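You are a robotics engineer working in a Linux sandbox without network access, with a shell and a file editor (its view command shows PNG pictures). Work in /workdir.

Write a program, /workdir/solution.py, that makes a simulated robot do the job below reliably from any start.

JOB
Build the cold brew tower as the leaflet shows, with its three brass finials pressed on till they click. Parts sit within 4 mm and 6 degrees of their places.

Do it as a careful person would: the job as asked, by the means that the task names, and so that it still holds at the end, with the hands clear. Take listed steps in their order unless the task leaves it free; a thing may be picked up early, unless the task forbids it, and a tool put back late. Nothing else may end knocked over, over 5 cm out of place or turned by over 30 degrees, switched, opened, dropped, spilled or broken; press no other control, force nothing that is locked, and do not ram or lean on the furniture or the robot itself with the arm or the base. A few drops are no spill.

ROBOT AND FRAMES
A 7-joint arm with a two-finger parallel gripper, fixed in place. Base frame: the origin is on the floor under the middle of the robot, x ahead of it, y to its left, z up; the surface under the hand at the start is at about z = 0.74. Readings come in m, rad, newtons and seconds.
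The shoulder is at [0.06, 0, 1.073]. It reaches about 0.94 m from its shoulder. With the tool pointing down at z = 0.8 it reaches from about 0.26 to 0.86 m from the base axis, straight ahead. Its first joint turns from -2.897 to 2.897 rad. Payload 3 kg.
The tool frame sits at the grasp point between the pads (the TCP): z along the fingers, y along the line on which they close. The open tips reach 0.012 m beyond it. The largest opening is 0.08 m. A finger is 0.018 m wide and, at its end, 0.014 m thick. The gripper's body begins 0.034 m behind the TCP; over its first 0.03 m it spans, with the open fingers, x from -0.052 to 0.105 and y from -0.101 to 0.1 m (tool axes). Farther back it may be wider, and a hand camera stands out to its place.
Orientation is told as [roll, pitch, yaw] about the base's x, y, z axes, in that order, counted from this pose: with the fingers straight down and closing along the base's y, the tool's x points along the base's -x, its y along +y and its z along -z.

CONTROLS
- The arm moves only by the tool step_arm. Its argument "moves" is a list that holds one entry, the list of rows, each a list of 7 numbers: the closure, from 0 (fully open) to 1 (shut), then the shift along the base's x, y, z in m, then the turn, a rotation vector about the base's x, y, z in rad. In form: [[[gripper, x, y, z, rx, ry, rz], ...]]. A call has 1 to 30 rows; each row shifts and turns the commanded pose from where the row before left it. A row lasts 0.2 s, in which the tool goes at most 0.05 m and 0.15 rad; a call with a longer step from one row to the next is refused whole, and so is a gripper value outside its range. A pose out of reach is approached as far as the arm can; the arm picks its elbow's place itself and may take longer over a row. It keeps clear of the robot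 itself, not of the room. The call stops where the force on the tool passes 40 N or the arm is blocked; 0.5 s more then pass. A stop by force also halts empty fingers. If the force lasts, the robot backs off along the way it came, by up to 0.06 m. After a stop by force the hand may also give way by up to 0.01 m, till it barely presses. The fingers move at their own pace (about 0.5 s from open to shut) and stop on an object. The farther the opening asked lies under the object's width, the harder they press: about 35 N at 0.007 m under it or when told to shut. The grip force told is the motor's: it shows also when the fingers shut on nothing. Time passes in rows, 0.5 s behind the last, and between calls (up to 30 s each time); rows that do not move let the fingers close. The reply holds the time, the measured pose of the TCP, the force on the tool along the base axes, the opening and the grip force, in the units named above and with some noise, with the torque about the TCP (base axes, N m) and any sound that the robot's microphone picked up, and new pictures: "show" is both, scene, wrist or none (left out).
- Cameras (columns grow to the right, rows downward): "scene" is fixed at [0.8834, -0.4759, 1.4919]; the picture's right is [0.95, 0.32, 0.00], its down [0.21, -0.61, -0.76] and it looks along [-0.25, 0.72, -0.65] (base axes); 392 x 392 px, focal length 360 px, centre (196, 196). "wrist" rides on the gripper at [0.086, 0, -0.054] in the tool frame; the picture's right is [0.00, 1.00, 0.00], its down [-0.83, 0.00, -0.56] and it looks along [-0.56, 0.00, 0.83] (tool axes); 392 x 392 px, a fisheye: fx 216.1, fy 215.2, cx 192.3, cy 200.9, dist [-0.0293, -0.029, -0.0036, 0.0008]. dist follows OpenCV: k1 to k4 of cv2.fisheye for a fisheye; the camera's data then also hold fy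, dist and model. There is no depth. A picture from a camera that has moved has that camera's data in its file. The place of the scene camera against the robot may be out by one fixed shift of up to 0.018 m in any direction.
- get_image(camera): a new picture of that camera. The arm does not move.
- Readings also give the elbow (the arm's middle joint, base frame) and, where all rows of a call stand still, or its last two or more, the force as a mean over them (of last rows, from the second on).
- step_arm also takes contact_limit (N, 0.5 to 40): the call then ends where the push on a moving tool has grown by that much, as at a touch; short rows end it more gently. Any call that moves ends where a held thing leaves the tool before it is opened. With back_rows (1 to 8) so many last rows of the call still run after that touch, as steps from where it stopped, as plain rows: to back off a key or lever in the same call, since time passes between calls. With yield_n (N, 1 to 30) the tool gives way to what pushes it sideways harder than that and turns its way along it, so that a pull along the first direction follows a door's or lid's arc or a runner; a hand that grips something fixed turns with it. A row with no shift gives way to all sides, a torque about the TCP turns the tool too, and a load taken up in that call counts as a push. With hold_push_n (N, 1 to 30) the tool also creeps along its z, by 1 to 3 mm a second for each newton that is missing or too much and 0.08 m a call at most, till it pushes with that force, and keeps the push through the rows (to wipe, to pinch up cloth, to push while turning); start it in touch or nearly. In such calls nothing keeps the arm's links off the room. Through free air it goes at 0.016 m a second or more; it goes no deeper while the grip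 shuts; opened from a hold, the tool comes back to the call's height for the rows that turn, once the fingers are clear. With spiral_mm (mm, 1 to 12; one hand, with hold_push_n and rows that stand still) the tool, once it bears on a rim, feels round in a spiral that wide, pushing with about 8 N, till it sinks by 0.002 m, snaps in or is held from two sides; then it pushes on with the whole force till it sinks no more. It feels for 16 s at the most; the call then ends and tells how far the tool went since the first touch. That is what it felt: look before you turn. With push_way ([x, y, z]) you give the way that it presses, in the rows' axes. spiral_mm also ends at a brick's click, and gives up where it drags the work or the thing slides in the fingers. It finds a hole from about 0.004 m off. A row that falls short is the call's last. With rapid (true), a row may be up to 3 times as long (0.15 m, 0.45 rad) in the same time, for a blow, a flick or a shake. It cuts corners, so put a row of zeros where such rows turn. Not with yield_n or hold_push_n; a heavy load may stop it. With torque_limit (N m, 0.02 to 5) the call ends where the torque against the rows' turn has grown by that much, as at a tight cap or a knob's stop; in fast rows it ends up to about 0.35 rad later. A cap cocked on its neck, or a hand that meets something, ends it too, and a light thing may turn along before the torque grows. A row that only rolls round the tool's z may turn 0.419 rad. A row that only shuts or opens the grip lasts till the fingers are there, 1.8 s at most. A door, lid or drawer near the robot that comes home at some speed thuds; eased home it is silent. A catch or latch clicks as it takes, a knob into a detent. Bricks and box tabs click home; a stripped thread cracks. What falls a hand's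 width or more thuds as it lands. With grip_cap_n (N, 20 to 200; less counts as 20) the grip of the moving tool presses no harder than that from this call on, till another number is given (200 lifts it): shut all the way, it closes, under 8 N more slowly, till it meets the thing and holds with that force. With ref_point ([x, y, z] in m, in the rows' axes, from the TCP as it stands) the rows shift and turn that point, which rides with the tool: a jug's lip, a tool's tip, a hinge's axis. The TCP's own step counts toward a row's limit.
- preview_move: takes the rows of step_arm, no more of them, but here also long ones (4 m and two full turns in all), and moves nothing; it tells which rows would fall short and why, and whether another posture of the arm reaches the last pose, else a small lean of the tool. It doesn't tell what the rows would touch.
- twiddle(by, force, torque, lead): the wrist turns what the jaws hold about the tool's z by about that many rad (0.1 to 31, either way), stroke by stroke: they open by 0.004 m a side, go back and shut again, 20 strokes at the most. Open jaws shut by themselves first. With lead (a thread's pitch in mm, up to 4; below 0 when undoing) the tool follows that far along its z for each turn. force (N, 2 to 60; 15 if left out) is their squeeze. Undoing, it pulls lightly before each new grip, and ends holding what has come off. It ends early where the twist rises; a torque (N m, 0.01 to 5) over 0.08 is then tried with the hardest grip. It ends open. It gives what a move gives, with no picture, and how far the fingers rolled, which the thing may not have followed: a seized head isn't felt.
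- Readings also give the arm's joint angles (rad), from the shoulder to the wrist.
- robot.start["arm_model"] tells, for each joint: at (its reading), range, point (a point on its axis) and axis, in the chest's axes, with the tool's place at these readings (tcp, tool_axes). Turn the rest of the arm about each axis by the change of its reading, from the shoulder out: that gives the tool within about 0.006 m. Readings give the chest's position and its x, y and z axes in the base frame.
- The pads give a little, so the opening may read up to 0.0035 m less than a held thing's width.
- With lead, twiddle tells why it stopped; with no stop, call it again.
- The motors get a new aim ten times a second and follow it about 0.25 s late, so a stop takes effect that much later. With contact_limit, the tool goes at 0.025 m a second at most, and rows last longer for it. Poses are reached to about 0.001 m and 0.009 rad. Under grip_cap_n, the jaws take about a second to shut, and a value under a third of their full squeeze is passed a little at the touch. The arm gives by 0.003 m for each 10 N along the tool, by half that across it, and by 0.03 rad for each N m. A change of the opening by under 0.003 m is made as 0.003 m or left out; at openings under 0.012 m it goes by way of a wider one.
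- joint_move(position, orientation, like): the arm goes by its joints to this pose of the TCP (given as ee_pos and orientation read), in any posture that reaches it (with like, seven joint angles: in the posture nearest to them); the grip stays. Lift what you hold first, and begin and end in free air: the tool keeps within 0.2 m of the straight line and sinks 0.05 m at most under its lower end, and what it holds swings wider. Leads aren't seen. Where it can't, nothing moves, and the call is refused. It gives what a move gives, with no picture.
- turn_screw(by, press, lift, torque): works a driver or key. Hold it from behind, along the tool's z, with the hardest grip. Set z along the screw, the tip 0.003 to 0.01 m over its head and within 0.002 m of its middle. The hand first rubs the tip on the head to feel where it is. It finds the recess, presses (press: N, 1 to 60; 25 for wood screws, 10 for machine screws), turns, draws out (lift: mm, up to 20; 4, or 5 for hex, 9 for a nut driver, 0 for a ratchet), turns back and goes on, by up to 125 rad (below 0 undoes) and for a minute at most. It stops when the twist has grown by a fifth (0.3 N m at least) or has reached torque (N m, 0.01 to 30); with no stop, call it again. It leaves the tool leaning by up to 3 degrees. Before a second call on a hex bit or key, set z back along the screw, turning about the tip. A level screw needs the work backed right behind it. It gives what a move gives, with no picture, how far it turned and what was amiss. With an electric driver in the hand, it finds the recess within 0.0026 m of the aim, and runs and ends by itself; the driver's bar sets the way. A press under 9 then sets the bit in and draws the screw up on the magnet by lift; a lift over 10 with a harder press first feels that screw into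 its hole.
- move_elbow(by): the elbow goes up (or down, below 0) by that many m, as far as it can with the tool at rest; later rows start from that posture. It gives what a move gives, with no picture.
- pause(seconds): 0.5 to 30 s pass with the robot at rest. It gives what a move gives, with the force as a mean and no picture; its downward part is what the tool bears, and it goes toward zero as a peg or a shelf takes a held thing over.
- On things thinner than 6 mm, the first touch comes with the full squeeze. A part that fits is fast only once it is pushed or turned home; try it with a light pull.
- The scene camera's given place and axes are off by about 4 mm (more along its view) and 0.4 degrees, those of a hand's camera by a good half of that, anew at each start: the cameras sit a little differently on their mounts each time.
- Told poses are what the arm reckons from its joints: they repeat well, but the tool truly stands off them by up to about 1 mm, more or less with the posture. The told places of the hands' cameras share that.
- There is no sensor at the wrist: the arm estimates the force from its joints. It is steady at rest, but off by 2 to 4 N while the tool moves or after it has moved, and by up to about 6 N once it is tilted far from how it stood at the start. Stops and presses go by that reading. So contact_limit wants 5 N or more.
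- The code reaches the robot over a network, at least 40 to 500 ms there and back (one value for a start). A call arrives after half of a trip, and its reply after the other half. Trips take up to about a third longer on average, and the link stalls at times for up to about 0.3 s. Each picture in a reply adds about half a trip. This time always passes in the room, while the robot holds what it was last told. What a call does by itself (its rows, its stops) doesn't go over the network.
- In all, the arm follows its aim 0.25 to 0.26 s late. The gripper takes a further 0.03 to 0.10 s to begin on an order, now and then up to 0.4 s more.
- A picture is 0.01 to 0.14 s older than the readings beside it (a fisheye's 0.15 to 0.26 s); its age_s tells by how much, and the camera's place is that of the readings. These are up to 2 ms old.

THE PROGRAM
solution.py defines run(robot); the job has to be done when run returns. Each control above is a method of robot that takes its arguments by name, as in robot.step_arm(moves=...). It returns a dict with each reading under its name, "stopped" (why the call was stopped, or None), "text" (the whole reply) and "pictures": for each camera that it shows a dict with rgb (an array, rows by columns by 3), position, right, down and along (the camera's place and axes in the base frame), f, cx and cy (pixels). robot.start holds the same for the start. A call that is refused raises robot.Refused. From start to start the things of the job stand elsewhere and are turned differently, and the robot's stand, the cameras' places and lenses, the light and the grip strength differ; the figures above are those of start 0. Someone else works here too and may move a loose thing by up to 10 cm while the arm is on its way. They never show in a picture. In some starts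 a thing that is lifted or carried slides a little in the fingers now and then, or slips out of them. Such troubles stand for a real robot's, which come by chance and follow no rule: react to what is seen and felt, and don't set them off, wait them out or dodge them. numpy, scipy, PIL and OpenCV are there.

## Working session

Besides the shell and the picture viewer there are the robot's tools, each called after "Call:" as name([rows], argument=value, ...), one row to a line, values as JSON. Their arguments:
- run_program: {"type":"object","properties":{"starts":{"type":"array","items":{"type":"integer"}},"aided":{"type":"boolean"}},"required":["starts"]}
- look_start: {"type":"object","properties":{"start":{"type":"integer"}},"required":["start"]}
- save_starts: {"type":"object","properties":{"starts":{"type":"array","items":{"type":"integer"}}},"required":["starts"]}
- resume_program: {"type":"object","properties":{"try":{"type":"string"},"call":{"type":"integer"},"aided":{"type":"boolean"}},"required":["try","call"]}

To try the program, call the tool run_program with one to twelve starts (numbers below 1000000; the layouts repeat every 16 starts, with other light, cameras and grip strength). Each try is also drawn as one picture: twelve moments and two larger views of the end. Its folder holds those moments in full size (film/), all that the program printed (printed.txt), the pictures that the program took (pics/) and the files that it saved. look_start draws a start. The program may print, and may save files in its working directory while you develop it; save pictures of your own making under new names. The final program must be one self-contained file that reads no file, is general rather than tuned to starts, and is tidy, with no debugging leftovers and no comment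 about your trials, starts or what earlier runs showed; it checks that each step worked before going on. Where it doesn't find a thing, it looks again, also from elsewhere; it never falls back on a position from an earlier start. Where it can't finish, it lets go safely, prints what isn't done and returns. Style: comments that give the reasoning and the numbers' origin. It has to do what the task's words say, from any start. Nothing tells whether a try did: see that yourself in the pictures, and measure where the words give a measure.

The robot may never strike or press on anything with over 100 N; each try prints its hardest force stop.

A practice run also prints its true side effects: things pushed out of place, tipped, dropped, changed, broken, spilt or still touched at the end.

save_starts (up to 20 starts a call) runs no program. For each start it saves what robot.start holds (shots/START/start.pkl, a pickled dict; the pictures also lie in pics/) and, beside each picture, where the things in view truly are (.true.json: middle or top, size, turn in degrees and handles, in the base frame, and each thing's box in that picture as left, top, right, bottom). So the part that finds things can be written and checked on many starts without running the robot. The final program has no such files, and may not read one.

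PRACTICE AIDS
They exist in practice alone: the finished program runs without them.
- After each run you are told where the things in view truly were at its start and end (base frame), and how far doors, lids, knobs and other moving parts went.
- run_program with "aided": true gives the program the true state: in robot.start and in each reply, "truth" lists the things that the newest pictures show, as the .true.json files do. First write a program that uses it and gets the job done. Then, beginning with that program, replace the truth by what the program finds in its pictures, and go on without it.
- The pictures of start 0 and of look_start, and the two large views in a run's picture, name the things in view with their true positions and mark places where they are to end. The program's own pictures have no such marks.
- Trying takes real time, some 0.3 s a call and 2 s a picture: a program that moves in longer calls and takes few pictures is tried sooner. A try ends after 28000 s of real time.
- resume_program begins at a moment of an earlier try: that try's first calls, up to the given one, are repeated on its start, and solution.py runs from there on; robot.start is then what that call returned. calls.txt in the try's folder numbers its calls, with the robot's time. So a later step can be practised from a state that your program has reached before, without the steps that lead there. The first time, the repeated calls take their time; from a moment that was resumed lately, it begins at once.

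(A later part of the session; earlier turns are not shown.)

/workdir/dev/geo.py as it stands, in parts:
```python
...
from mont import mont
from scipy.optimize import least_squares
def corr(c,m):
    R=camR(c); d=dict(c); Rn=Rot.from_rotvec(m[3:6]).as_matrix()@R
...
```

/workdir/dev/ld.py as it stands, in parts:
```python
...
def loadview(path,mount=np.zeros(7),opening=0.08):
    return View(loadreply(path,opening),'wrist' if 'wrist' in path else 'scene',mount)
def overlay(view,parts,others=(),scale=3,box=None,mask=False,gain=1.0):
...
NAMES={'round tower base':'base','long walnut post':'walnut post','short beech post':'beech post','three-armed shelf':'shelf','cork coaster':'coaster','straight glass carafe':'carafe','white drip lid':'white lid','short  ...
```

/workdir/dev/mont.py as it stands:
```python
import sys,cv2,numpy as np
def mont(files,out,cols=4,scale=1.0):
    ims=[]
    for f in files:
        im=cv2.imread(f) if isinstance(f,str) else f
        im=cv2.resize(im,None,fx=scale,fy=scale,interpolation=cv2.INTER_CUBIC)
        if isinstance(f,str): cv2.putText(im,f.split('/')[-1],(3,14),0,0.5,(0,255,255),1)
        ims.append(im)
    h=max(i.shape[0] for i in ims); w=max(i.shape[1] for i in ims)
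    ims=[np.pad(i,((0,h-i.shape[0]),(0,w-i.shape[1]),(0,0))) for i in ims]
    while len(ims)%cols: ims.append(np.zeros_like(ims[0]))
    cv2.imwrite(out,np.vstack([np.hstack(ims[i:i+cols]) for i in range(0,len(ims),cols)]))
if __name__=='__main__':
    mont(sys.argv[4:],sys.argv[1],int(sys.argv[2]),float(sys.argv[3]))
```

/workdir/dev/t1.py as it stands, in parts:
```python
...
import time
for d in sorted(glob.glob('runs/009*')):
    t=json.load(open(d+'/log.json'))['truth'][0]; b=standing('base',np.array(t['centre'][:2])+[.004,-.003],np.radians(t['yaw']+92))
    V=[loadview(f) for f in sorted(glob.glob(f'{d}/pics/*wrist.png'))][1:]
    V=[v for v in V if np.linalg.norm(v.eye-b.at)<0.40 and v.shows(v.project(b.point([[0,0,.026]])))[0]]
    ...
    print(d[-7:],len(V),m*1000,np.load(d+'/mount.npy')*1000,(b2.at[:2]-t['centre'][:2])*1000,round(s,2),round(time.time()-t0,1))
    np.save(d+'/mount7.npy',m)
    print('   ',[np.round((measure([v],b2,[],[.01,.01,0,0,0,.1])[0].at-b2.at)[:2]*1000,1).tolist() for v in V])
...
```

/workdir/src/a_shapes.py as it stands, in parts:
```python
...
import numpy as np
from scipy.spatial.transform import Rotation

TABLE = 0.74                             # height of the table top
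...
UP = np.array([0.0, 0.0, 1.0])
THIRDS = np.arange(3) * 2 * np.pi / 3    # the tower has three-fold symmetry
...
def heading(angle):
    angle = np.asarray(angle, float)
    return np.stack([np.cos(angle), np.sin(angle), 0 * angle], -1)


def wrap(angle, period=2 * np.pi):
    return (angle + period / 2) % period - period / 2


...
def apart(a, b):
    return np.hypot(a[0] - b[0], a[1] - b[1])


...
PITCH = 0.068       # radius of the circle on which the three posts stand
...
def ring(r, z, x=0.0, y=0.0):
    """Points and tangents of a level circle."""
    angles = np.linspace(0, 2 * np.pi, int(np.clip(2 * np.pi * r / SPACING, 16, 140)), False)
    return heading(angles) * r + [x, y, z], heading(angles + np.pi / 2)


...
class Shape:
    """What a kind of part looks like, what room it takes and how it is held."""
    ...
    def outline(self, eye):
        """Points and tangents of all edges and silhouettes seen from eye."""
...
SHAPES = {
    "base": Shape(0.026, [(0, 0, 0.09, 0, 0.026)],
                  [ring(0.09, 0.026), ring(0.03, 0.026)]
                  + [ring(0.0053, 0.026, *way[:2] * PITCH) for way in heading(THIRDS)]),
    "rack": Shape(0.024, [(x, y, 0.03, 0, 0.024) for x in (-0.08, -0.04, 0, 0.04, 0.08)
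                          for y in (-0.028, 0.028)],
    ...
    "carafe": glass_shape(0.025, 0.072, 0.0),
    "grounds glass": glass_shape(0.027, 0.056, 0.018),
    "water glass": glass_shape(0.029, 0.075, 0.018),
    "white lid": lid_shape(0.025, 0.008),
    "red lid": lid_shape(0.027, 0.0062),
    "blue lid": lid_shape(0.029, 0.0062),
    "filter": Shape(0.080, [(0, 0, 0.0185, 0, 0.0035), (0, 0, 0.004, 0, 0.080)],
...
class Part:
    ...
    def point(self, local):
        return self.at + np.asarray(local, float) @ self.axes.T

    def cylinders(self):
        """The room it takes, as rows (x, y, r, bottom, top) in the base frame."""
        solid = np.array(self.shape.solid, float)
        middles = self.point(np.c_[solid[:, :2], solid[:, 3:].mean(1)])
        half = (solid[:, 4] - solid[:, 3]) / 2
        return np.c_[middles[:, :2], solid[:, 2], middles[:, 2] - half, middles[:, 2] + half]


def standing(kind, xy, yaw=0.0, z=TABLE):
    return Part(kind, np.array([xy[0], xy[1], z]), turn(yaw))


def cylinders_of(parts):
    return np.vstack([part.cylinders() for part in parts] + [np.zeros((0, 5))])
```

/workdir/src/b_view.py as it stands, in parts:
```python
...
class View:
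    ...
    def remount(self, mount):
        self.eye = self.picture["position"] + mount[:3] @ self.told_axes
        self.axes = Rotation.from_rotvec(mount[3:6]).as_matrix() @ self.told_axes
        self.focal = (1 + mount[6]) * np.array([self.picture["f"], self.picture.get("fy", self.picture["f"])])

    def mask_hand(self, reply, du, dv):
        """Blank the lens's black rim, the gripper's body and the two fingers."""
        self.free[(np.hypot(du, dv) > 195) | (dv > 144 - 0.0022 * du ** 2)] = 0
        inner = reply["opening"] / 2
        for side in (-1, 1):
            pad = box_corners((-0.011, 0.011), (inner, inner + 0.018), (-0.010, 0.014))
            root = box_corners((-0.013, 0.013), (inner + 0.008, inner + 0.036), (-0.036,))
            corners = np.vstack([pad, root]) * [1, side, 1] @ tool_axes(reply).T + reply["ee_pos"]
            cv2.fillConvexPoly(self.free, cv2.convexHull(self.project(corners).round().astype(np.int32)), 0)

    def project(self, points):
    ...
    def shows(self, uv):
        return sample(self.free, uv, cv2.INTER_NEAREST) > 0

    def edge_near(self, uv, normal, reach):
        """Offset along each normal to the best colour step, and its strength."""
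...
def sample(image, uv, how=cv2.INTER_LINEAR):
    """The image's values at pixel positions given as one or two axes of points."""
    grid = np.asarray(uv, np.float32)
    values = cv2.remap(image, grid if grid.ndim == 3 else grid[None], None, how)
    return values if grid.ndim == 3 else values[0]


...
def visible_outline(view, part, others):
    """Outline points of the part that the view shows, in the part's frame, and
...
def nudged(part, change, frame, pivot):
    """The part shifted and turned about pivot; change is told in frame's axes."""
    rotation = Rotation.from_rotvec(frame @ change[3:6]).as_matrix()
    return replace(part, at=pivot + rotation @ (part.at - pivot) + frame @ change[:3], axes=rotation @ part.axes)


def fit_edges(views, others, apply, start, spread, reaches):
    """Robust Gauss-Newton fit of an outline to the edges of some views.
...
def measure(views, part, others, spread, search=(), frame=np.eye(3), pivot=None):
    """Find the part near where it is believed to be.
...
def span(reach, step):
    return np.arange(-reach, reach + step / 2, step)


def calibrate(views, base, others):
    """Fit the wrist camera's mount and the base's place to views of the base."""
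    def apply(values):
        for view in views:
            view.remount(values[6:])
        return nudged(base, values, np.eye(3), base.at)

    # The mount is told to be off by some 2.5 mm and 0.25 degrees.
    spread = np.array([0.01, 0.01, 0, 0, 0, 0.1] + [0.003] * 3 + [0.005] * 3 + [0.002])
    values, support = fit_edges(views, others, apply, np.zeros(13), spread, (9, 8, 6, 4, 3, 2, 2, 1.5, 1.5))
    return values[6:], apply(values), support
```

View /workdir/v/a.png

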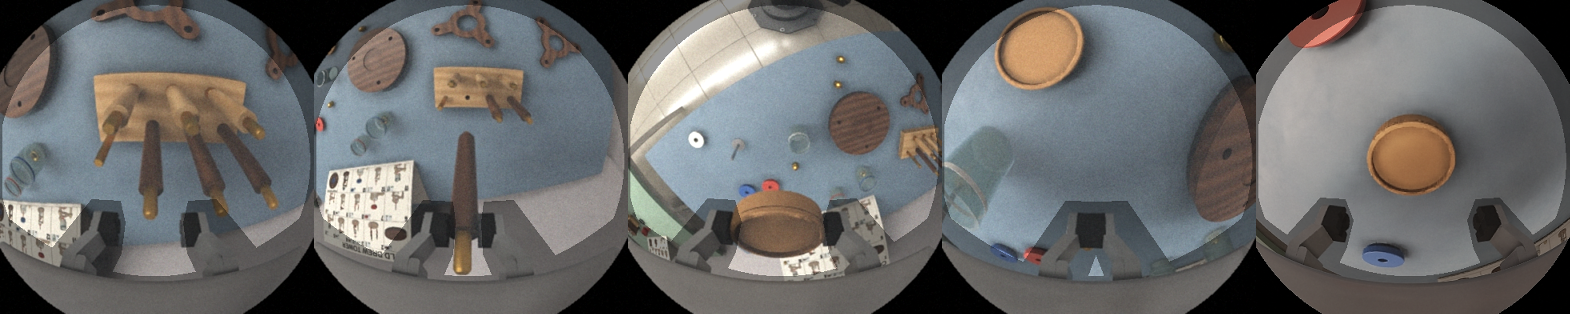

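```bash
cd /workdir; python3 - <<'E'
import re
s=open('src/b_view.py').read()
s=s.replace("np.hypot(du, dv) > 195","np.hypot(du, dv) > 210").replace("(inner + 0.008, inner + 0.036)","(inner + 0.002, inner + 0.034)")
i=s.index("def calibrate(")
s=s[:i]+'''def calibrate(views, base, others):
    """Fit the wrist camera's mount and the base's place to views of the base.
    Returns the mount, the base and the share of its outline that was found."""
    def apply(values):
        for view in views:
            view.remount(values[6:])
        return nudged(base, values, np.eye(3), base.at)

    # Each view is first matched on its own, as the mount may be off by 1 cm.
    marks = np.vstack([heading(THIRDS) * PITCH, heading(THIRDS + np.pi) * PITCH]) + 0.026 * UP
    search = [(0, span(0.016, 0.002)), (1, span(0.016, 0.002)), (5, span(0.08, 0.04))]
    pixels = []
    for view in views:
        found, _ = measure([view], base, others, (0.01, 0.01, 0.005, 0, 0, 0.1), search)
        pixels.append(view.project(found.point(marks)))
    # The camera sits some 3 mm and 0.3 degrees off its told place.
    spread = np.array([0.01, 0.01, 1e-6, 1e-6, 1e-6, 0.1] + [0.003] * 3 + [0.005] * 3 + [0.002])

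    def misses(scaled):
        points = apply(scaled * spread).point(marks)
        return np.r_[np.ravel([view.project(points) - uv for view, uv in zip(views, pixels)]), 0.2 * scaled]

    start = least_squares(misses, np.zeros(13), loss="soft_l1", f_scale=0.5).x * spread
    values, support = fit_edges(views, others, apply, start, spread, (2, 2, 1.5, 1.5))
    return values[6:], apply(values), support

'''
open('src/b_view.py','w').write(s)
s=open('src/a_shapes.py').read()
s=s.replace("from scipy.spatial","from scipy.optimize import least_squares\nfrom scipy.spatial")
s=s.replace("[ring(0.09, 0.026), ring(0.03, 0.026)]","[ring(0.09, 0.026), ring(0.09, 0.0), ring(0.03, 0.026)]")
open('src/a_shapes.py','w').write(s)
E
cat > src/c_map.py <<'E'

# --------------------------------------------------------------------------
# Finding things on the table, to within a few millimetres.
# --------------------------------------------------------------------------

CELL = 0.002
LEAFLET_HALF = 0.21    # the leaflet is an A3 sheet that leans back by 30 degrees

# Bigger and plainer things come first, as each find blanks out its place.
LOOSE_KINDS = ["shelf", "shelf", "red lid", "blue lid", "coaster", "white lid", "grounds glass",
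               "water glass", "carafe", "filter", "finial", "finial", "finial"]


def ramp(value, low, high):
    return np.clip((value - low) / (high - low), 0, 1)


def tints(rgb):
    """Warmth (red over blue), greenness and lightness as logarithms, so that
    light and colour cast only add a constant to them."""
    red, green, blue = np.moveaxis(np.log(rgb + 6), -1, 0)
    return np.stack([red - blue, green - (red + blue) / 2, (red + green + blue) / 3], -1)


def mean_over(image, inside, reach):
    """Mean of the image over a figure round each cell; inside(x, y) draws it."""
    kernel = inside(*np.meshgrid(*[span(CELL * np.ceil(reach / CELL), CELL)] * 2)).astype(np.float32)
    return cv2.filter2D(image.astype(np.float32), -1, kernel / kernel.sum())


def ring_mean(image, inner, outer):
    return mean_over(image, lambda x, y: (np.hypot(x, y) >= inner) & (np.hypot(x, y) <= outer), outer)


def box_mean(image, yaw, xs, ys):
    def inside(x, y):
        along, across = x * np.cos(yaw) + y * np.sin(yaw), y * np.cos(yaw) - x * np.sin(yaw)
        return (along >= xs[0]) & (along <= xs[1]) & (across >= ys[0]) & (across <= ys[1])
    return mean_over(image, inside, np.hypot(np.abs(xs).max(), np.abs(ys).max()))


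class TableMap:
    """Views laid over each other as seen from straight above.  What is at the
    chosen height comes out sharp; colours are told against the table's."""

    def __init__(self, views, middle, reach):
        x, y = np.meshgrid(middle[0] + span(reach, CELL), middle[1] + span(reach, CELL))
        self.cells = np.stack([x, y, np.full_like(x, TABLE)], -1)
        self.views = [(view, self.against_table(view)) for view in views]
        self.layers = {}

    @staticmethod
    def against_table(view):
        """The table is the one large bluish surface under the camera."""
        colours = tints(view.rgb)
        under = np.stack(np.meshgrid(span(0.6, 0.01), span(0.6, 0.01), [0.0]), -1)[:, :, 0]
        uv = view.project(under * (view.eye[2] - TABLE + 0.1) / 0.4 + [*view.eye[:2], TABLE])
        seen = sample(colours, uv)[view.shows(uv)]
        cool = np.percentile(seen[:, 0], 10)
        return colours - np.median(seen[np.abs(seen[:, 0] - cool) < 0.1], 0)

    def layer(self, height):
        """Warmth, greenness and lightness on a level plane; near views count most."""
        if height not in self.layers:
            total, weights = np.zeros(self.cells.shape, np.float32), np.zeros(self.cells.shape[:2], np.float32)
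            for view, colours in self.views:
                reach = 2.5 * (view.eye[2] - TABLE)
                near = np.ix_(np.abs(self.cells[:, 0, 1] - view.eye[1]) < reach,
                              np.abs(self.cells[0, :, 0] - view.eye[0]) < reach)
                points = self.cells[near] + height * UP
                if points.size:
                    uv = view.project(points)
                    weight = view.shows(uv) * (0.3 / np.linalg.norm(points - view.eye, axis=-1)) ** 4
                    total[near] += weight[..., None] * sample(colours, uv)
                    weights[near] += weight
            unseen = weights == 0
            total[unseen], weights[unseen] = (0.3, 0, -2), 1    # nothing in the kit is this dark
            self.layers[height] = np.moveaxis(total / weights[..., None], -1, 0)
        return self.layers[height]

    def bare(self, height=0.0):
        warm, green, light = self.layer(height)
        return ramp(np.abs(warm), 0.18, 0.09) * ramp(light, -1.2, -0.9)

    def walnut(self, height):
        warm, green, light = self.layer(height)
        return ramp(warm, 0.22, 0.4) * ramp(green, 0.0, -0.025) * ramp(green, -0.2, -0.13) * ramp(light, 0.2, 0.0)

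    def band(self, signal, r):
        """How much a thin circle stands out on both sides, all the way round."""
        stands_out = []
        for middle in np.arange(8) * np.pi / 4:
            inner, on, outer = (
                mean_over(signal, lambda x, y: (np.abs(np.hypot(x, y) - radius) < 0.0014)
                          & (np.abs(wrap(np.arctan2(y, x) - middle)) < np.pi / 8), r + 0.006)
                for radius in (r - 0.0045, r, r + 0.0045))
            stands_out.append(on - np.maximum(inner, outer))
        return np.sort(stands_out, 0)[1:-1].mean(0)

    def score(self, kind, yaw):
        """How well the kind fits at each cell: about 1 on it, about 0 elsewhere.
        The limits lie between the table's colour and that of the material."""
        if kind == "base":
            return ring_mean(self.walnut(0.026), 0, 0.085) - ring_mean(self.walnut(0.026), 0.1, 0.115)
        if kind == "shelf":
            wood = self.walnut(0.012)
            arms = np.min([box_mean(wood, yaw + third, (0.04, 0.078), (-0.012, 0.012)) for third in THIRDS], 0)
            gaps = np.mean([box_mean(wood, yaw + third, (-0.075, -0.05), (-0.02, 0.02)) for third in THIRDS], 0)
            return (arms + ring_mean(wood, 0.026, 0.038)) / 2 - (gaps + ring_mean(wood, 0, 0.014)) / 2
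        if kind == "rack":
            warm, green, _ = self.layer(0.024)
            wood = ramp(warm, 0.4, 0.65) * ramp(green, -0.05, -0.01)
            return 2 * box_mean(wood, yaw, (-0.1, 0.1), (-0.05, 0.05)) - 1.6 * box_mean(wood, yaw, (-0.115, 0.115), (-0.065, 0.065))
        if kind == "leaflet":    # the middle of its foot line, with yaw pointing into it
            warm, _, light = self.layer(0.0)
            paper = ramp(warm, 0.1, 0.2) * ramp(light, -0.05, 0.15)
            return (box_mean(paper, yaw, (0, 0.03), (-LEAFLET_HALF, LEAFLET_HALF))
                    * box_mean(self.bare(), yaw, (-0.02, 0), (-LEAFLET_HALF, LEAFLET_HALF)))
        shape = SHAPES[kind]
        r = shape.solid[0][2]
        if shape.clear:
            warm, green, light = self.layer(round(np.mean([edge[0][0, 2] for edge in shape.edges[:2]]), 3))
            signal = {"carafe": 10 * light, "grounds glass": 10 * warm - 20 * green, "water glass": -20 * warm - 20 * green}[kind]
            return self.band(signal, r) * ramp(ring_mean(self.bare(), 0, 0.05), 0.3, 0.6)
        height = {"filter": 0.004, "finial": 0.012}.get(kind, 0.016)
        warm, green, light = self.layer(height)
        pale = ramp(warm, 0.08, 0.15) * ramp(warm, 0.5, 0.35)
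        material = {"red lid": ramp(warm, 0.3, 0.6) * ramp(green, -0.12, -0.2),
                    "blue lid": ramp(warm, -0.15, -0.3),
                    "coaster": ramp(warm, 0.5, 0.68) * ramp(green, -0.05, -0.015),
                    "white lid": pale * ramp(light, 0.1, 0.35),
                    "filter": pale * ramp(light, -0.5, -0.25),
                    "finial": ramp(warm, 0.35, 0.65) * ramp(green, -0.01, 0.04)}[kind]
        hole = 0.009 if kind.endswith("lid") else 0
        return (ring_mean(material, hole, r - 0.001) - ring_mean(material, r + 0.004, r + 0.012)) \
            * ramp(ring_mean(self.bare(height), r + 0.008, r + 0.02), 0.15, 0.45)

    def room(self, cylinders):
        """Distance from each cell to the nearest of the cylinders."""
        room = np.full(self.cells.shape[:2], 1.0)
        for x, y, r, _, _ in cylinders:
            room = np.minimum(room, np.hypot(self.cells[..., 0] - x, self.cells[..., 1] - y) - r)
        return room

    def find(self, kind, others):
        """The best place for the kind that is not taken by others, and its score."""
        period = {"shelf": THIRDS[1], "rack": np.pi, "leaflet": 2 * np.pi}.get(kind, 0.1)
        radius = SHAPES[kind].solid[0][2] if kind in SHAPES else 0
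        allowed = self.room(cylinders_of(others)) > radius - 0.005

        def best_at(yaw):
            score = self.score(kind, yaw) * allowed
            return score.max(), yaw, self.cells.reshape(-1, 3)[score.argmax()]

        best = max(map(best_at, np.arange(0, period, 0.2)), key=lambda b: b[0])
        if period > 0.1:
            best = max(map(best_at, best[1] + span(0.09, 0.03)), key=lambda b: b[0])
        return standing(kind, best[2], best[1]), best[0]

E
cat > dev/t2.py <<'E'
from ld import *
import time
def truthxy(t):
    return np.array(t['centre'][:2])
for d in sorted(glob.glob('runs/009*'))[int(sys.argv[1]):int(sys.argv[2])]:
    T=json.load(open(d+'/log.json'))['truth']
    t0=time.time()
    V0=[loadview(f) for f in sorted(glob.glob(f'{d}/pics/000*.png'))]
    b0,s0=TableMap(V0,(0.5,0.3),0.6).find('base',[])
    V=[loadview(f) for f in sorted(glob.glob(f'{d}/pics/*wrist.png'))]
    b,s=TableMap(V,b0.at,0.2).find('base',[])
    VB=[v for v in V if np.linalg.norm(v.eye-b.at)<0.40 and v.shows(v.project(b.point([[0,0,.026]])))[0]]
    b,_=measure(VB[-1:],b,[],(.01,.01,.005,0,0,1),[(0,span(.012,.002)),(1,span(.012,.002)),(5,span(1.05,.035))])
    m,b,sup=calibrate(VB,b,[])
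    for v in V: v.remount(m)
    np.save(d+'/mount7.npy',m)
    print(d[-7:],'base0 %.2f %.0fmm base %.2f %.1fmm sup %.2f'%(s0,1e3*apart(b0.at,T[0]['centre']),s,1e3*apart(b.at,T[0]['centre']),sup),m*1e3)
    M=TableMap(V,b.at,0.6); found=[b]; out=[]
    lf,sl=M.find('leaflet',[])
    for k in ['rack']+LOOSE_KINDS:
        p,s=M.find(k,found); found.append(p); s2=M.find(k,found)[1] if k not in('rack',) else 0
        e=[apart(p.at,t['centre']) for t in T if NAMES.get(t['name'])==k]
        out.append('%s %.2f/%.2f %s'%(k[:7],s,s2,'%.0f'%(1e3*min(e)) if e else ''))
    print('  ',' | '.join(out),'leaf %.2f'%sl,'t%.0f'%(time.time()-t0))
    pickle.dump((found,lf),open(d+'/found.pkl','wb'))
E
python3 dev/t2.py 0 6 > /tmp/o1 & python3 dev/t2.py 6 12 > /tmp/o2; wait; cat /tmp/o1 /tmp/o2
```

```text
start16 base0 1.00 7mm base 1.00 0.6mm sup 0.68 [ 0.57 -1.68 -0.31  5.97 -3.58 -0.54 -0.11]
   rack 0.77/0.00  | shelf 0.98/0.99 18 | shelf 0.99/0.28 16 | red lid 0.99/0.00 3 | blue li 1.00/0.00  | coaster 0.88/0.06 2 | white l 0.99/0.50 2 | grounds 0.96/0.14 2 | water g 0.96/0.19 4 | carafe 0.16/0.12 357 | filter 0.95/0.63 4 | finial 0.80/0.79  | finial 0.79/0.23  | finial 0.23/0.10  leaf 0.79 t19
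start17 base0 1.00 16mm base 1.00 1.5mm sup 0.71 [-0.2  -0.83 -0.07  2.87 -1.85 -2.45 -0.18]
   rack 0.82/0.00  | shelf 0.99/0.99 18 | shelf 0.99/0.16 17 | red lid 1.00/0.00 1 | blue li 1.00/0.00  | coaster 0.94/0.09 1 | white l 1.00/0.45 2 | grounds 1.97/0.13 1 | water g 1.44/0.17 3 | carafe 0.67/0.18 2 | filter 1.00/0.65 2 | finial 0.93/0.92  | finial 0.92/0.86  | finial 0.86/0.21  leaf 0.85 t19
start19 base0 1.00 12mm base 1.00 1.3mm sup 0.77 [-0.38 -1.84 -0.67  3.59 -1.39  5.57  1.34]
   rack 0.80/0.00  | shelf 0.99/0.99 20 | shelf 0.99/0.21 17 | red lid 0.99/0.00 2 | blue li 1.00/0.00  | coaster 0.90/0.08 3 | white l 1.00/0.55 3 | grounds 1.19/0.13 2 | water g 0.54/0.21 3 | carafe 0.12/0.12 436 | filter 0.98/0.66 2 | finial 0.92/0.90  | finial 0.90/0.90  | finial 0.90/0.26  leaf 0.86 t18
start21 base0 1.00 4mm base 0.99 0.9mm sup 0.67 [-0.26 -2.1  -0.83  4.32 -4.6  -6.71  0.77]
   rack 0.80/0.00  | shelf 0.99/0.99 18 | shelf 0.99/0.32 16 | red lid 1.00/0.00 1 | blue li 1.00/0.00  | coaster 0.95/0.10 3 | white l 1.00/0.50 1 | grounds 1.11/0.14 1 | water g 1.50/0.27 1 | carafe 0.65/0.20 1 | filter 1.00/0.65 1 | finial 0.94/0.93  | finial 0.93/0.87  | finial 0.87/0.39  leaf 0.74 t19
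start22 base0 1.00 2mm base 1.00 0.4mm sup 0.82 [-1.59  0.81  0.74  0.4  -0.71  1.92 -1.37]
   rack 0.82/0.00  | shelf 0.99/0.99 16 | shelf 0.99/0.32 16 | red lid 1.00/0.00 1 | blue li 1.00/0.00  | coaster 0.99/0.10 0 | white l 1.00/0.53 1 | grounds 2.44/0.22 3 | water g 1.28/0.14 0 | carafe 0.55/0.17 0 | filter 0.99/0.59 2 | finial 0.97/0.96  | finial 0.96/0.95  | finial 0.95/0.28  leaf 0.83 t20
start23 base0 1.00 9mm base 1.00 0.5mm sup 0.64 [-0.54  2.14  1.39  3.48 -7.07 -1.98  2.57]
   rack 0.82/0.00  | shelf 1.00/0.99 15 | shelf 0.99/0.33 20 | red lid 0.97/0.00 5 | blue li 0.99/0.00  | coaster 0.95/0.09 2 | white l 1.00/0.52 2 | grounds 1.00/0.19 5 | water g 0.18/0.12 3 | carafe 0.26/0.09 5 | filter 0.99/0.57 4 | finial 0.92/0.92  | finial 0.92/0.84  | finial 0.84/0.21  leaf 0.83 t20
start24 base0 1.00 8mm base 1.00 1.8mm sup 0.76 [-2.6   0.89  1.1   3.83 -2.52 -1.78 -0.97]
   rack 0.83/0.00  | shelf 0.98/0.98 18 | shelf 0.98/0.31 17 | red lid 1.00/0.00 0 | blue li 1.00/0.00  | coaster 0.98/0.08 1 | white l 1.00/0.54 1 | grounds 1.84/0.14 1 | water g 1.27/0.15 0 | carafe 0.16/0.15 392 | filter 1.00/0.63 2 | finial 0.92/0.92  | finial 0.92/0.91  | finial 0.91/0.14  leaf 0.87 t18
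start25 base0 1.00 7mm base 1.00 0.5mm sup 0.66 [ 2.18 -0.81  0.33  5.63 -2.3  -3.81 -0.44]
   rack 0.82/0.00  | shelf 0.99/0.99 17 | shelf 0.99/0.26 16 | red lid 1.00/0.00 3 | blue li 0.99/0.00  | coaster 0.95/0.12 4 | white l 1.00/0.55 2 | grounds 1.26/0.10 1 | water g 0.65/0.23 3 | carafe 0.62/0.19 2 | filter 0.99/0.60 3 | finial 0.91/0.91  | finial 0.91/0.88  | finial 0.88/0.06  leaf 0.87 t18
start26 base0 1.00 8mm base 1.00 0.2mm sup 0.67 [ 2.74 -1.59 -0.83  0.79  3.27  4.5   0.46]
   rack 0.80/0.00  | shelf 0.99/0.99 16 | shelf 0.99/0.25 18 | red lid 1.00/0.00 3 | blue li 1.00/0.00  | coaster 0.98/0.09 4 | white l 1.00/0.56 0 | grounds 1.68/0.10 2 | water g 0.89/0.18 2 | carafe 0.38/0.15 1 | filter 1.00/0.62 0 | finial 0.95/0.93  | finial 0.93/0.90  | finial 0.90/0.26  leaf 0.86 t19
start27 base0 0.99 16mm base 1.00 1.0mm sup 0.82 [-0.62  3.11  2.42  6.15  2.2  -1.98  1.65]
   rack 0.79/0.00  | shelf 0.98/0.96 18 | shelf 0.96/0.31 25 | red lid 1.00/0.00 3 | blue li 0.99/0.00  | coaster 0.94/0.09 1 | white l 0.99/0.43 1 | grounds 1.56/0.17 1 | water g 1.70/0.23 0 | carafe 0.26/0.26 2 | filter 0.98/0.71 1 | finial 0.94/0.94  | finial 0.94/0.94  | finial 0.94/0.11  leaf 0.80 t19
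start28 base0 0.92 20mm base 1.00 1.8mm sup 0.73 [ 1.54 -0.18 -5.17  5.6  -0.25 -4.55 -0.72]
   rack 0.80/0.00  | shelf 0.99/0.98 14 | shelf 0.98/0.32 16 | red lid 1.00/0.00 4 | blue li 0.97/0.00  | coaster 0.94/0.09 2 | white l 1.00/0.47 2 | grounds 0.85/0.15 3 | water g 0.99/0.21 4 | carafe 0.16/0.14 4 | filter 0.99/0.59 4 | finial 0.91/0.88  | finial 0.88/0.86  | finial 0.86/0.12  leaf 0.85 t21
start29 base0 1.00 7mm base 0.99 1.8mm sup 0.64 [ 0.17 -0.27  0.17  1.28 -6.42 -0.84 -0.32]
   rack 0.77/0.00  | shelf 0.98/0.98 18 | shelf 0.98/0.26 16 | red lid 1.00/0.00 1 | blue li 0.97/0.00  | coaster 0.95/0.08 3 | white l 1.00/0.56 3 | grounds 1.54/0.15 2 | water g 0.73/0.16 1 | carafe 0.14/0.13 220 | filter 0.98/0.58 3 | finial 0.87/0.85  | finial 0.85/0.83  | finial 0.83/0.15  leaf 0.86 t20
```

```bash
cd /workdir; cat > dev/t3.py <<'E'
from ld import *
ims=[]
for s in (16,19,24,29,23,27):
    d='runs/009_start%d'%s; T=json.load(open(d+'/log.json'))['truth']; m=np.load(d+'/mount7.npy')
    V=[loadview(f,m) for f in sorted(glob.glob(f'{d}/pics/*wrist.png'))]
    c=[t for t in T if 'carafe' in t['name']][0]['centre']
    M=TableMap(V,c,0.13)
    w,g,l=M.layer(0.058); w2,g2,l2=M.layer(0.03)
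    row=[(l*2+.5),(w*3+.5),(g2*12+.5),(l2*2+.5)]
    ims+=[(np.clip(x,0,1)*255).astype(np.uint8)[::-1,:,None].repeat(3,2) for x in row]
mont(ims,'v/a.png',8,1.45)
d='runs/009_start16'; m=np.load(d+'/mount7.npy'); b=pickle.load(open(d+'/found.pkl','rb'))[0][0]
mont([overlay(loadview(d+'/pics/%03d_wrist.png'%i,m),[b],scale=3,box=bx) for i,bx in ((3,130),(17,170),(20,230))],'v/b.png',3,1)
E
python3 dev/t3.py
```

```text
(no output)
```

View /workdir/v/a.png

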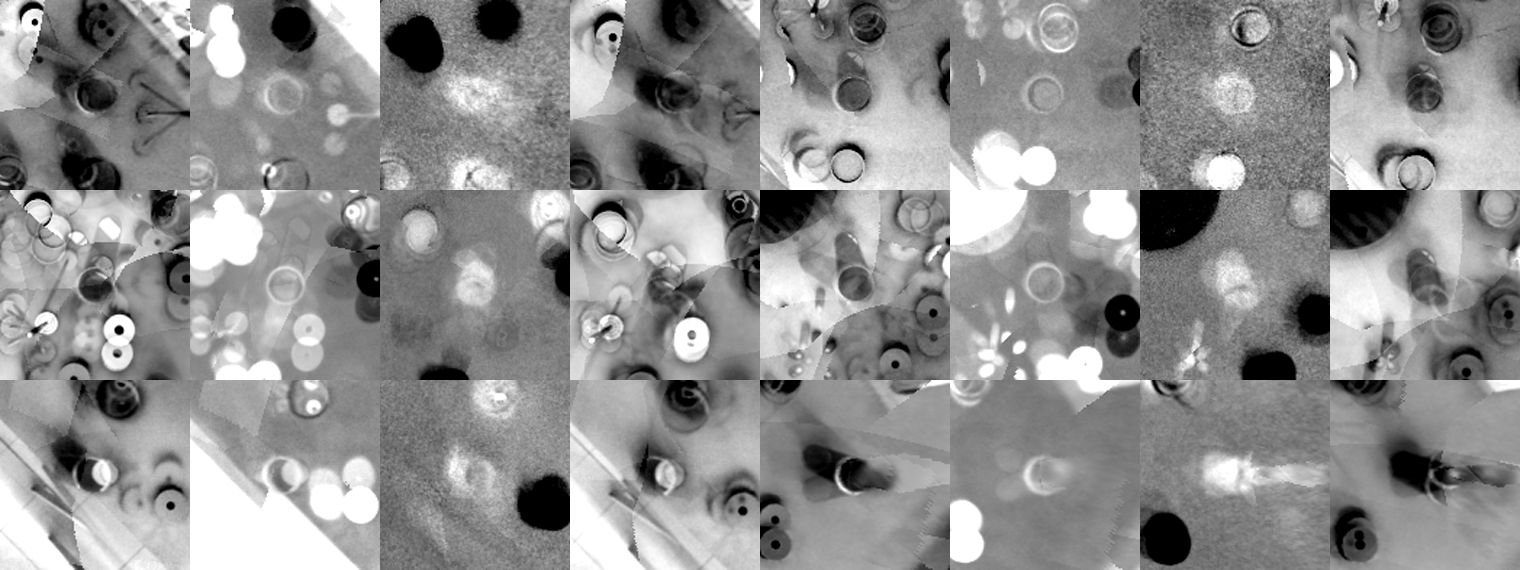

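View /workdir/v/b.png

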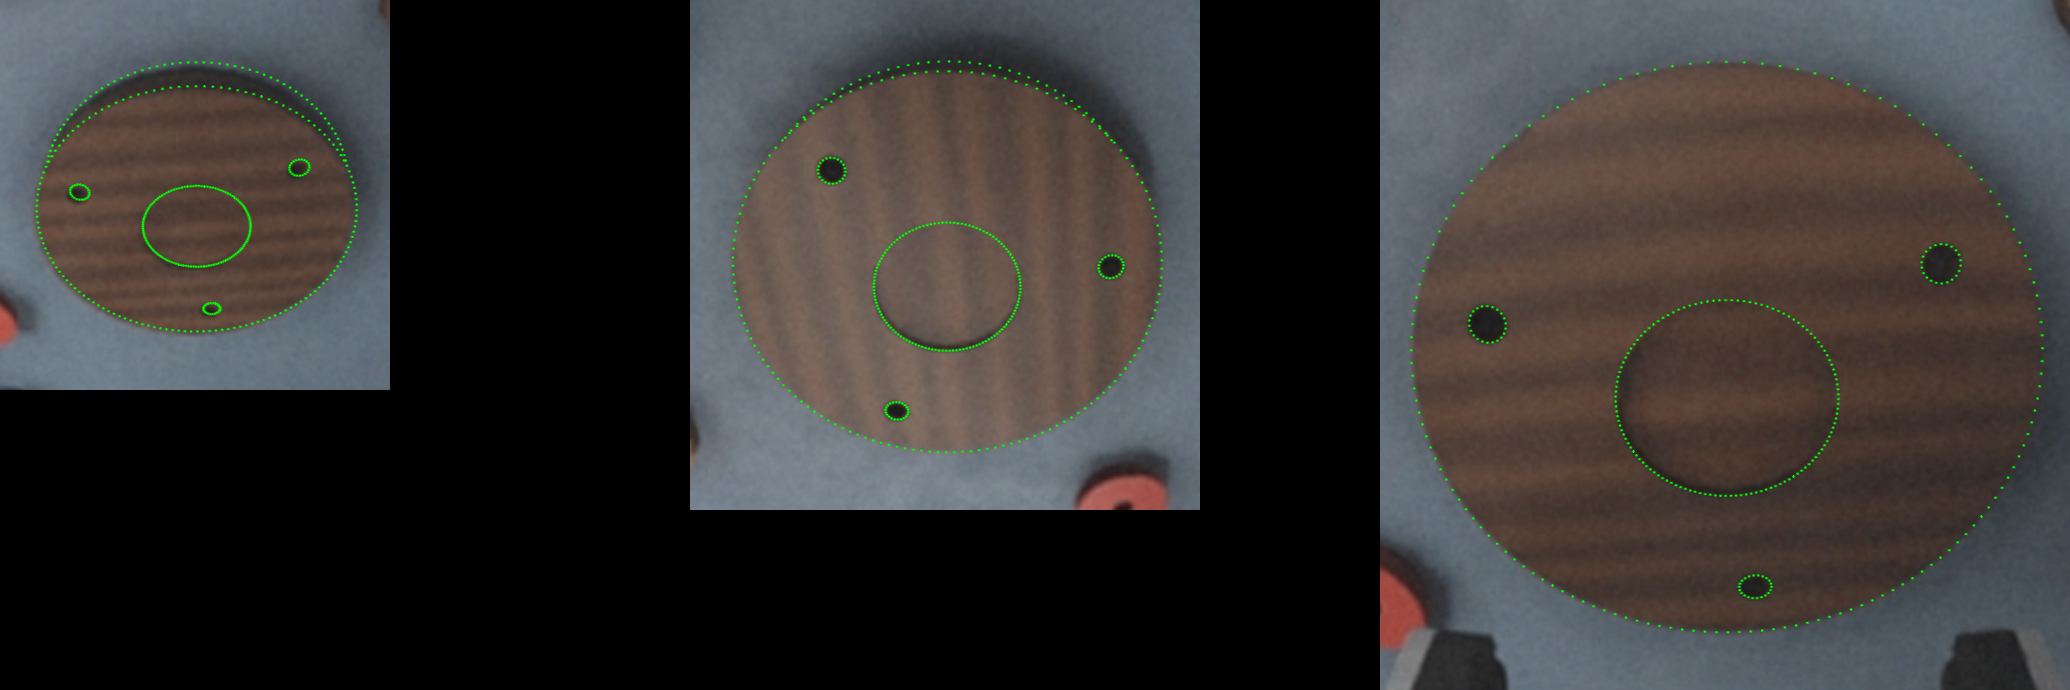

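```bash
cd /workdir; cat > dev/dims.py <<'E'
from ld import *
def fitdims(views,kind,part,make,d0,spread6,dspread=0.002,others=(),reaches=(3,2,2,1.5,1.5),mount=None):
    d0=np.array(d0,float); n=len(d0); keep=S.SHAPES[kind]
    # finite differences need the outline to move with the dims, so re-evaluate it point by point
    v=np.zeros(6+n+7)
    sp=np.r_[spread6,np.ones(n)*dspread,np.zeros(7) if mount is None else [.003]*3+[.005]*3+[.004]]
    if mount is not None: v[6+n:]=mount
    free=np.flatnonzero(sp)
    def ap(v):
        if mount is not None:
            for w in views: w.remount(v[6+n:])
        return nudged(part,v,np.eye(3),part.at),make(*(d0+v[6:6+n]))
    for reach in reaches:
        p,sh=ap(v); S.SHAPES[kind]=sh; F=[]
        for w in views:
            eye=(w.eye-p.at)@p.axes; allp,_=sh.outline(eye); pts,nr=visible_outline(w,p,others)
            if not len(pts): continue
            idx=[np.argmin(np.linalg.norm(allp-q,axis=1)) for q in pts]
            uv=w.project(p.point(pts)); o,st=w.edge_near(uv,nr,reach); F.append((w,eye,idx,nr,uv+o[:,None]*nr,st,len(allp)))
        def mis(v):
            p,sh=ap(v); out=[]
            for w,eye,idx,nr,e,st,N in F:
                a=sh.outline(eye)[0]
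                if len(a)!=N: return None
                out.append(((w.project(p.point(a[idx]))-e)*nr).sum(1))
            return np.concatenate(out)
        st=np.concatenate([f[5] for f in F]); tr=st**2/(st**2+36); m=mis(v); J=[]
        for i in free:
            h=1e-7*np.eye(len(v))[i]; a=mis(v+h); J.append((a-m)/1e-7 if a is not None else (m-mis(v-h))/1e-7)
        J=np.array(J).T; step=np.zeros(len(free))
        for _ in range(8):
            w_=tr/(1+((m+J@step)/(.2*reach))**2); N=J.T@(J*w_[:,None])+np.diag(sp[free]**-2.); step=-np.linalg.solve(N,J.T@(w_*m)+v[free]/sp[free]**2)
        v[free]+=step
    p,sh=ap(v); S.SHAPES[kind]=keep
    return p,d0+v[6:6+n],v[6+n:],np.mean((np.abs(m+J@step)<.8)*tr),sh
if __name__=='__main__':
    mk=lambda R,Rb,zb,rr,rh,rp: Shape(.026,[(0,0,R,zb,.026)],[ring(R,.026),ring(Rb,zb),ring(rr,.026)]+[ring(rh,.026,*w[:2]*rp) for w in heading(THIRDS)])
    for d in sorted(glob.glob('runs/009*'))+sorted(glob.glob('runs/007*')):
        if '009' in d: b=pickle.load(open(d+'/found.pkl','rb'))[0][0]; m=np.load(d+'/mount7.npy')
        else: continue
        V=[loadview(f,m) for f in sorted(glob.glob(f'{d}/pics/*wrist.png'))]
        V=[v for v in V if np.linalg.norm(v.eye-b.at)<0.36 and v.shows(v.project(b.point([[0,0,.026]])))[0]]
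        p,dd,mm,s,_=fitdims(V,'base',b,lambda zb,rr,rh,rp:mk(.09,.09,zb,rr,rh,rp),[.005,.03,.0053,.068],[.01,.01,0,0,0,.1],mount=m,reaches=(4,3,3,2,2,1.5,1.5))
        print(d[-7:],dd*1e3,mm*1e3,round(s,2))
E
python3 dev/dims.py
```

```text
start16 [ 3.55 30.16  5.16 68.11] [-0.05 -1.77 -0.73  6.65 -6.58 -0.11  1.33] 0.78
start17 [ 4.55 30.11  5.21 68.19] [-0.88 -1.26  0.36  5.32 -5.5  -1.42 -3.48] 0.79
start19 [ 3.85 30.04  5.19 68.13] [-1.13 -1.79 -0.2   3.62 -5.88 10.55 -1.87] 0.78
start21 [ 4.24 29.99  5.06 68.18] [-0.5  -2.38 -1.    5.85 -5.6  -7.09  1.32] 0.66
start22 [ 0.89 30.06  5.24 68.15] [-1.89  1.15  0.83 -0.98 -1.96  0.72 -2.11] 0.84
start23 [ 3.27 30.15  4.91 68.15] [-0.88  1.85  1.52  5.49 -8.7  -2.24  0.72] 0.71
start24 [ 3.67 30.11  5.15 68.21] [-3.56  0.98  0.6   3.5  -7.02 -2.95  1.12] 0.78
start25 [ 3.85 30.17  5.13 68.18] [ 1.89 -0.7  -0.06  5.33 -4.26  0.19  0.77] 0.73
start26 [ 3.64 30.03  5.06 68.12] [ 0.22 -1.58 -0.84  1.83 -5.   -4.34  0.26] 0.74
start27 [ 3.6  30.07  5.19 68.03] [-0.98  3.34  1.98  5.19  0.67 -3.1   3.56] 0.84
start28 [ 3.66 30.09  5.14 68.07] [ 1.13  0.2  -5.47  3.92 -1.74 -6.73  0.55] 0.74
start29 [ 3.5  30.15  5.06 68.19] [-0.08 -0.29 -0.25  1.75 -7.73 -0.26  1.38] 0.65
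```

```bash
cd /workdir
python3 - <<'E'
s=open('src/a_shapes.py').read()
s=s.replace('''Shape(0.026, [(0, 0, 0.09, 0, 0.026)],
                  [ring(0.09, 0.026), ring(0.09, 0.0), ring(0.03, 0.026)]
                  + [ring(0.0053,''','''Shape(0.026, [(0, 0, 0.09, 0.004, 0.026)],
                  [ring(0.09, 0.026), ring(0.09, 0.004), ring(0.03, 0.026)]
                  + [ring(0.0052,''')
open('src/a_shapes.py','w').write(s)
s=open('src/b_view.py').read()
s=s.replace('''    def apply(values):
        for view in views:
            view.remount(values[6:])''','''    base = standing("base", base.at, base.yaw)

    def apply(values):
        for view in views:
            view.remount(values[6:])''')
open('src/b_view.py','w').write(s)
s=open('src/c_map.py').read()
old=s[s.index("            warm, green, light = self.layer(round("):s.index("        height = {\"filter\"")]
s=s.replace(old,'''            warm, green, _ = self.layer(round(np.mean([edge[0][0, 2] for edge in shape.edges[:2]]), 3))
            signal = {"carafe": 40 * warm, "grounds glass": 10 * warm - 20 * green,
                      "water glass": -20 * warm - 20 * green}[kind]
            green = self.layer(0.03)[1]    # the glass itself is a little greener than the table
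            tint = ramp(ring_mean(green, 0, r) - np.minimum(ring_mean(green, r + 0.01, r + 0.025), 0.01), -0.004, 0.008)
            return self.band(signal, r) * tint * ramp(ring_mean(self.bare(), 0, 0.05), 0.15, 0.45)
''')
s=s.replace("* ramp(ring_mean(self.bare(height), r + 0.008, r + 0.02), 0.15, 0.45)","* ramp(ring_mean(self.bare(), r + 0.01, r + 0.03), 0.1, 0.3)")
open('src/c_map.py','w').write(s)
E
python3 dev/t2.py 0 6 > /tmp/o1 & python3 dev/t2.py 6 12 > /tmp/o2; wait; cat /tmp/o1 /tmp/o2 | sed 's/.*| white l/white/; s/base0.*sup//'; df -h /workdir | tail -1
```

```text
start16  0.68 [ 0.28  1.35 -4.77  5.87 -5.08 -0.56  0.3 ]
white 1.00/0.52 1 | grounds 0.98/0.15 1 | water g 1.36/0.25 2 | carafe 1.43/0.32 2 | filter 0.97/0.59 2 | finial 0.91/0.87  | finial 0.87/0.85  | finial 0.85/0.23  leaf 0.80 t22
start17  0.73 [-0.2  -0.04 -1.38  3.44 -1.95 -1.97 -0.21]
white 1.00/0.52 1 | grounds 1.71/0.06 2 | water g 1.60/0.11 1 | carafe 1.17/0.34 1 | filter 0.99/0.64 0 | finial 0.95/0.94  | finial 0.94/0.87  | finial 0.87/0.24  leaf 0.85 t20
start19  0.77 [-0.4   0.71 -4.44  3.58 -1.58  5.83  1.17]
white 1.00/0.55 1 | grounds 1.32/0.10 1 | water g 1.48/0.16 1 | carafe 1.65/0.49 2 | filter 0.99/0.60 1 | finial 0.98/0.96  | finial 0.96/0.96  | finial 0.96/0.23  leaf 0.85 t20
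start21  0.66 [-0.25 -2.02 -1.22  5.55 -4.73 -6.44  0.72]
white 1.00/0.55 1 | grounds 1.18/0.12 1 | water g 1.57/0.17 1 | carafe 1.63/0.47 1 | filter 1.00/0.65 1 | finial 0.95/0.93  | finial 0.93/0.87  | finial 0.87/0.39  leaf 0.74 t22
start22  0.81 [-1.62  0.11  1.74  0.56 -0.98  1.75 -1.32]
white 1.00/0.53 1 | grounds 0.20/0.09 50 | water g 1.82/0.15 0 | carafe 1.42/0.57 0 | filter 0.99/0.60 1 | finial 0.97/0.96  | finial 0.96/0.92  | finial 0.92/0.33  leaf 0.83 t20
start23  0.67 [-0.59  4.01 -1.42  4.08 -7.31 -1.75  2.28]
white 1.00/0.53 2 | grounds 0.34/0.15 3 | water g 0.68/0.08 1 | carafe 0.50/0.45 394 | filter 1.00/0.61 2 | finial 0.95/0.87  | finial 0.87/0.34  | finial 0.34/0.16  leaf 0.84 t22
start24  0.75 [-2.65  1.46  0.29  3.8  -2.83 -1.76 -1.02]
white 1.00/0.58 2 | grounds 1.45/0.06 1 | water g 1.17/0.12 3 | carafe 1.46/0.22 2 | filter 1.00/0.62 2 | finial 0.93/0.92  | finial 0.92/0.91  | finial 0.91/0.18  leaf 0.87 t21
start25  0.66 [ 2.34  0.4  -1.52  5.78 -1.68 -2.74 -0.04]
white 1.00/0.59 2 | grounds 1.16/0.08 1 | water g 0.90/0.16 1 | carafe 1.14/0.29 1 | filter 0.99/0.61 1 | finial 0.93/0.92  | finial 0.92/0.91  | finial 0.91/0.04  leaf 0.87 t20
start26  0.66 [ 2.92  0.05 -2.74  0.29  3.62  4.41  0.05]
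white 1.00/0.56 0 | grounds 1.92/0.07 2 | water g 1.24/0.15 1 | carafe 2.02/0.46 1 | filter 1.00/0.60 0 | finial 0.94/0.93  | finial 0.93/0.93  | finial 0.93/0.41  leaf 0.86 t21
start27  0.81 [-0.68  3.72  1.58  6.35  1.91 -2.04  1.26]
white 1.00/0.55 2 | grounds 0.37/0.12 1 | water g 1.90/0.10 0 | carafe 0.55/0.39 3 | filter 0.99/0.69 1 | finial 0.95/0.95  | finial 0.95/0.94  | finial 0.94/0.13  leaf 0.80 t21
start28  0.72 [ 1.57  1.31 -7.32  5.87 -0.3  -4.41 -1.12]
white 1.00/0.53 2 | grounds 1.02/0.14 1 | water g 1.25/0.20 2 | carafe 1.79/0.36 2 | filter 0.99/0.67 2 | finial 0.93/0.89  | finial 0.89/0.88  | finial 0.88/0.25  leaf 0.85 t20
start29  0.51 [ 0.22  1.12 -2.13  2.06 -6.14 -0.79 -0.07]
white 1.00/0.57 3 | grounds 0.25/0.14 2 | water g 0.74/0.17 2 | carafe 1.96/0.60 2 | filter 0.98/0.55 3 | finial 0.90/0.86  | finial 0.86/0.85  | finial 0.85/0.44  leaf 0.87 t21
/dev/vda        252G  1.5G   80G   2% /
```

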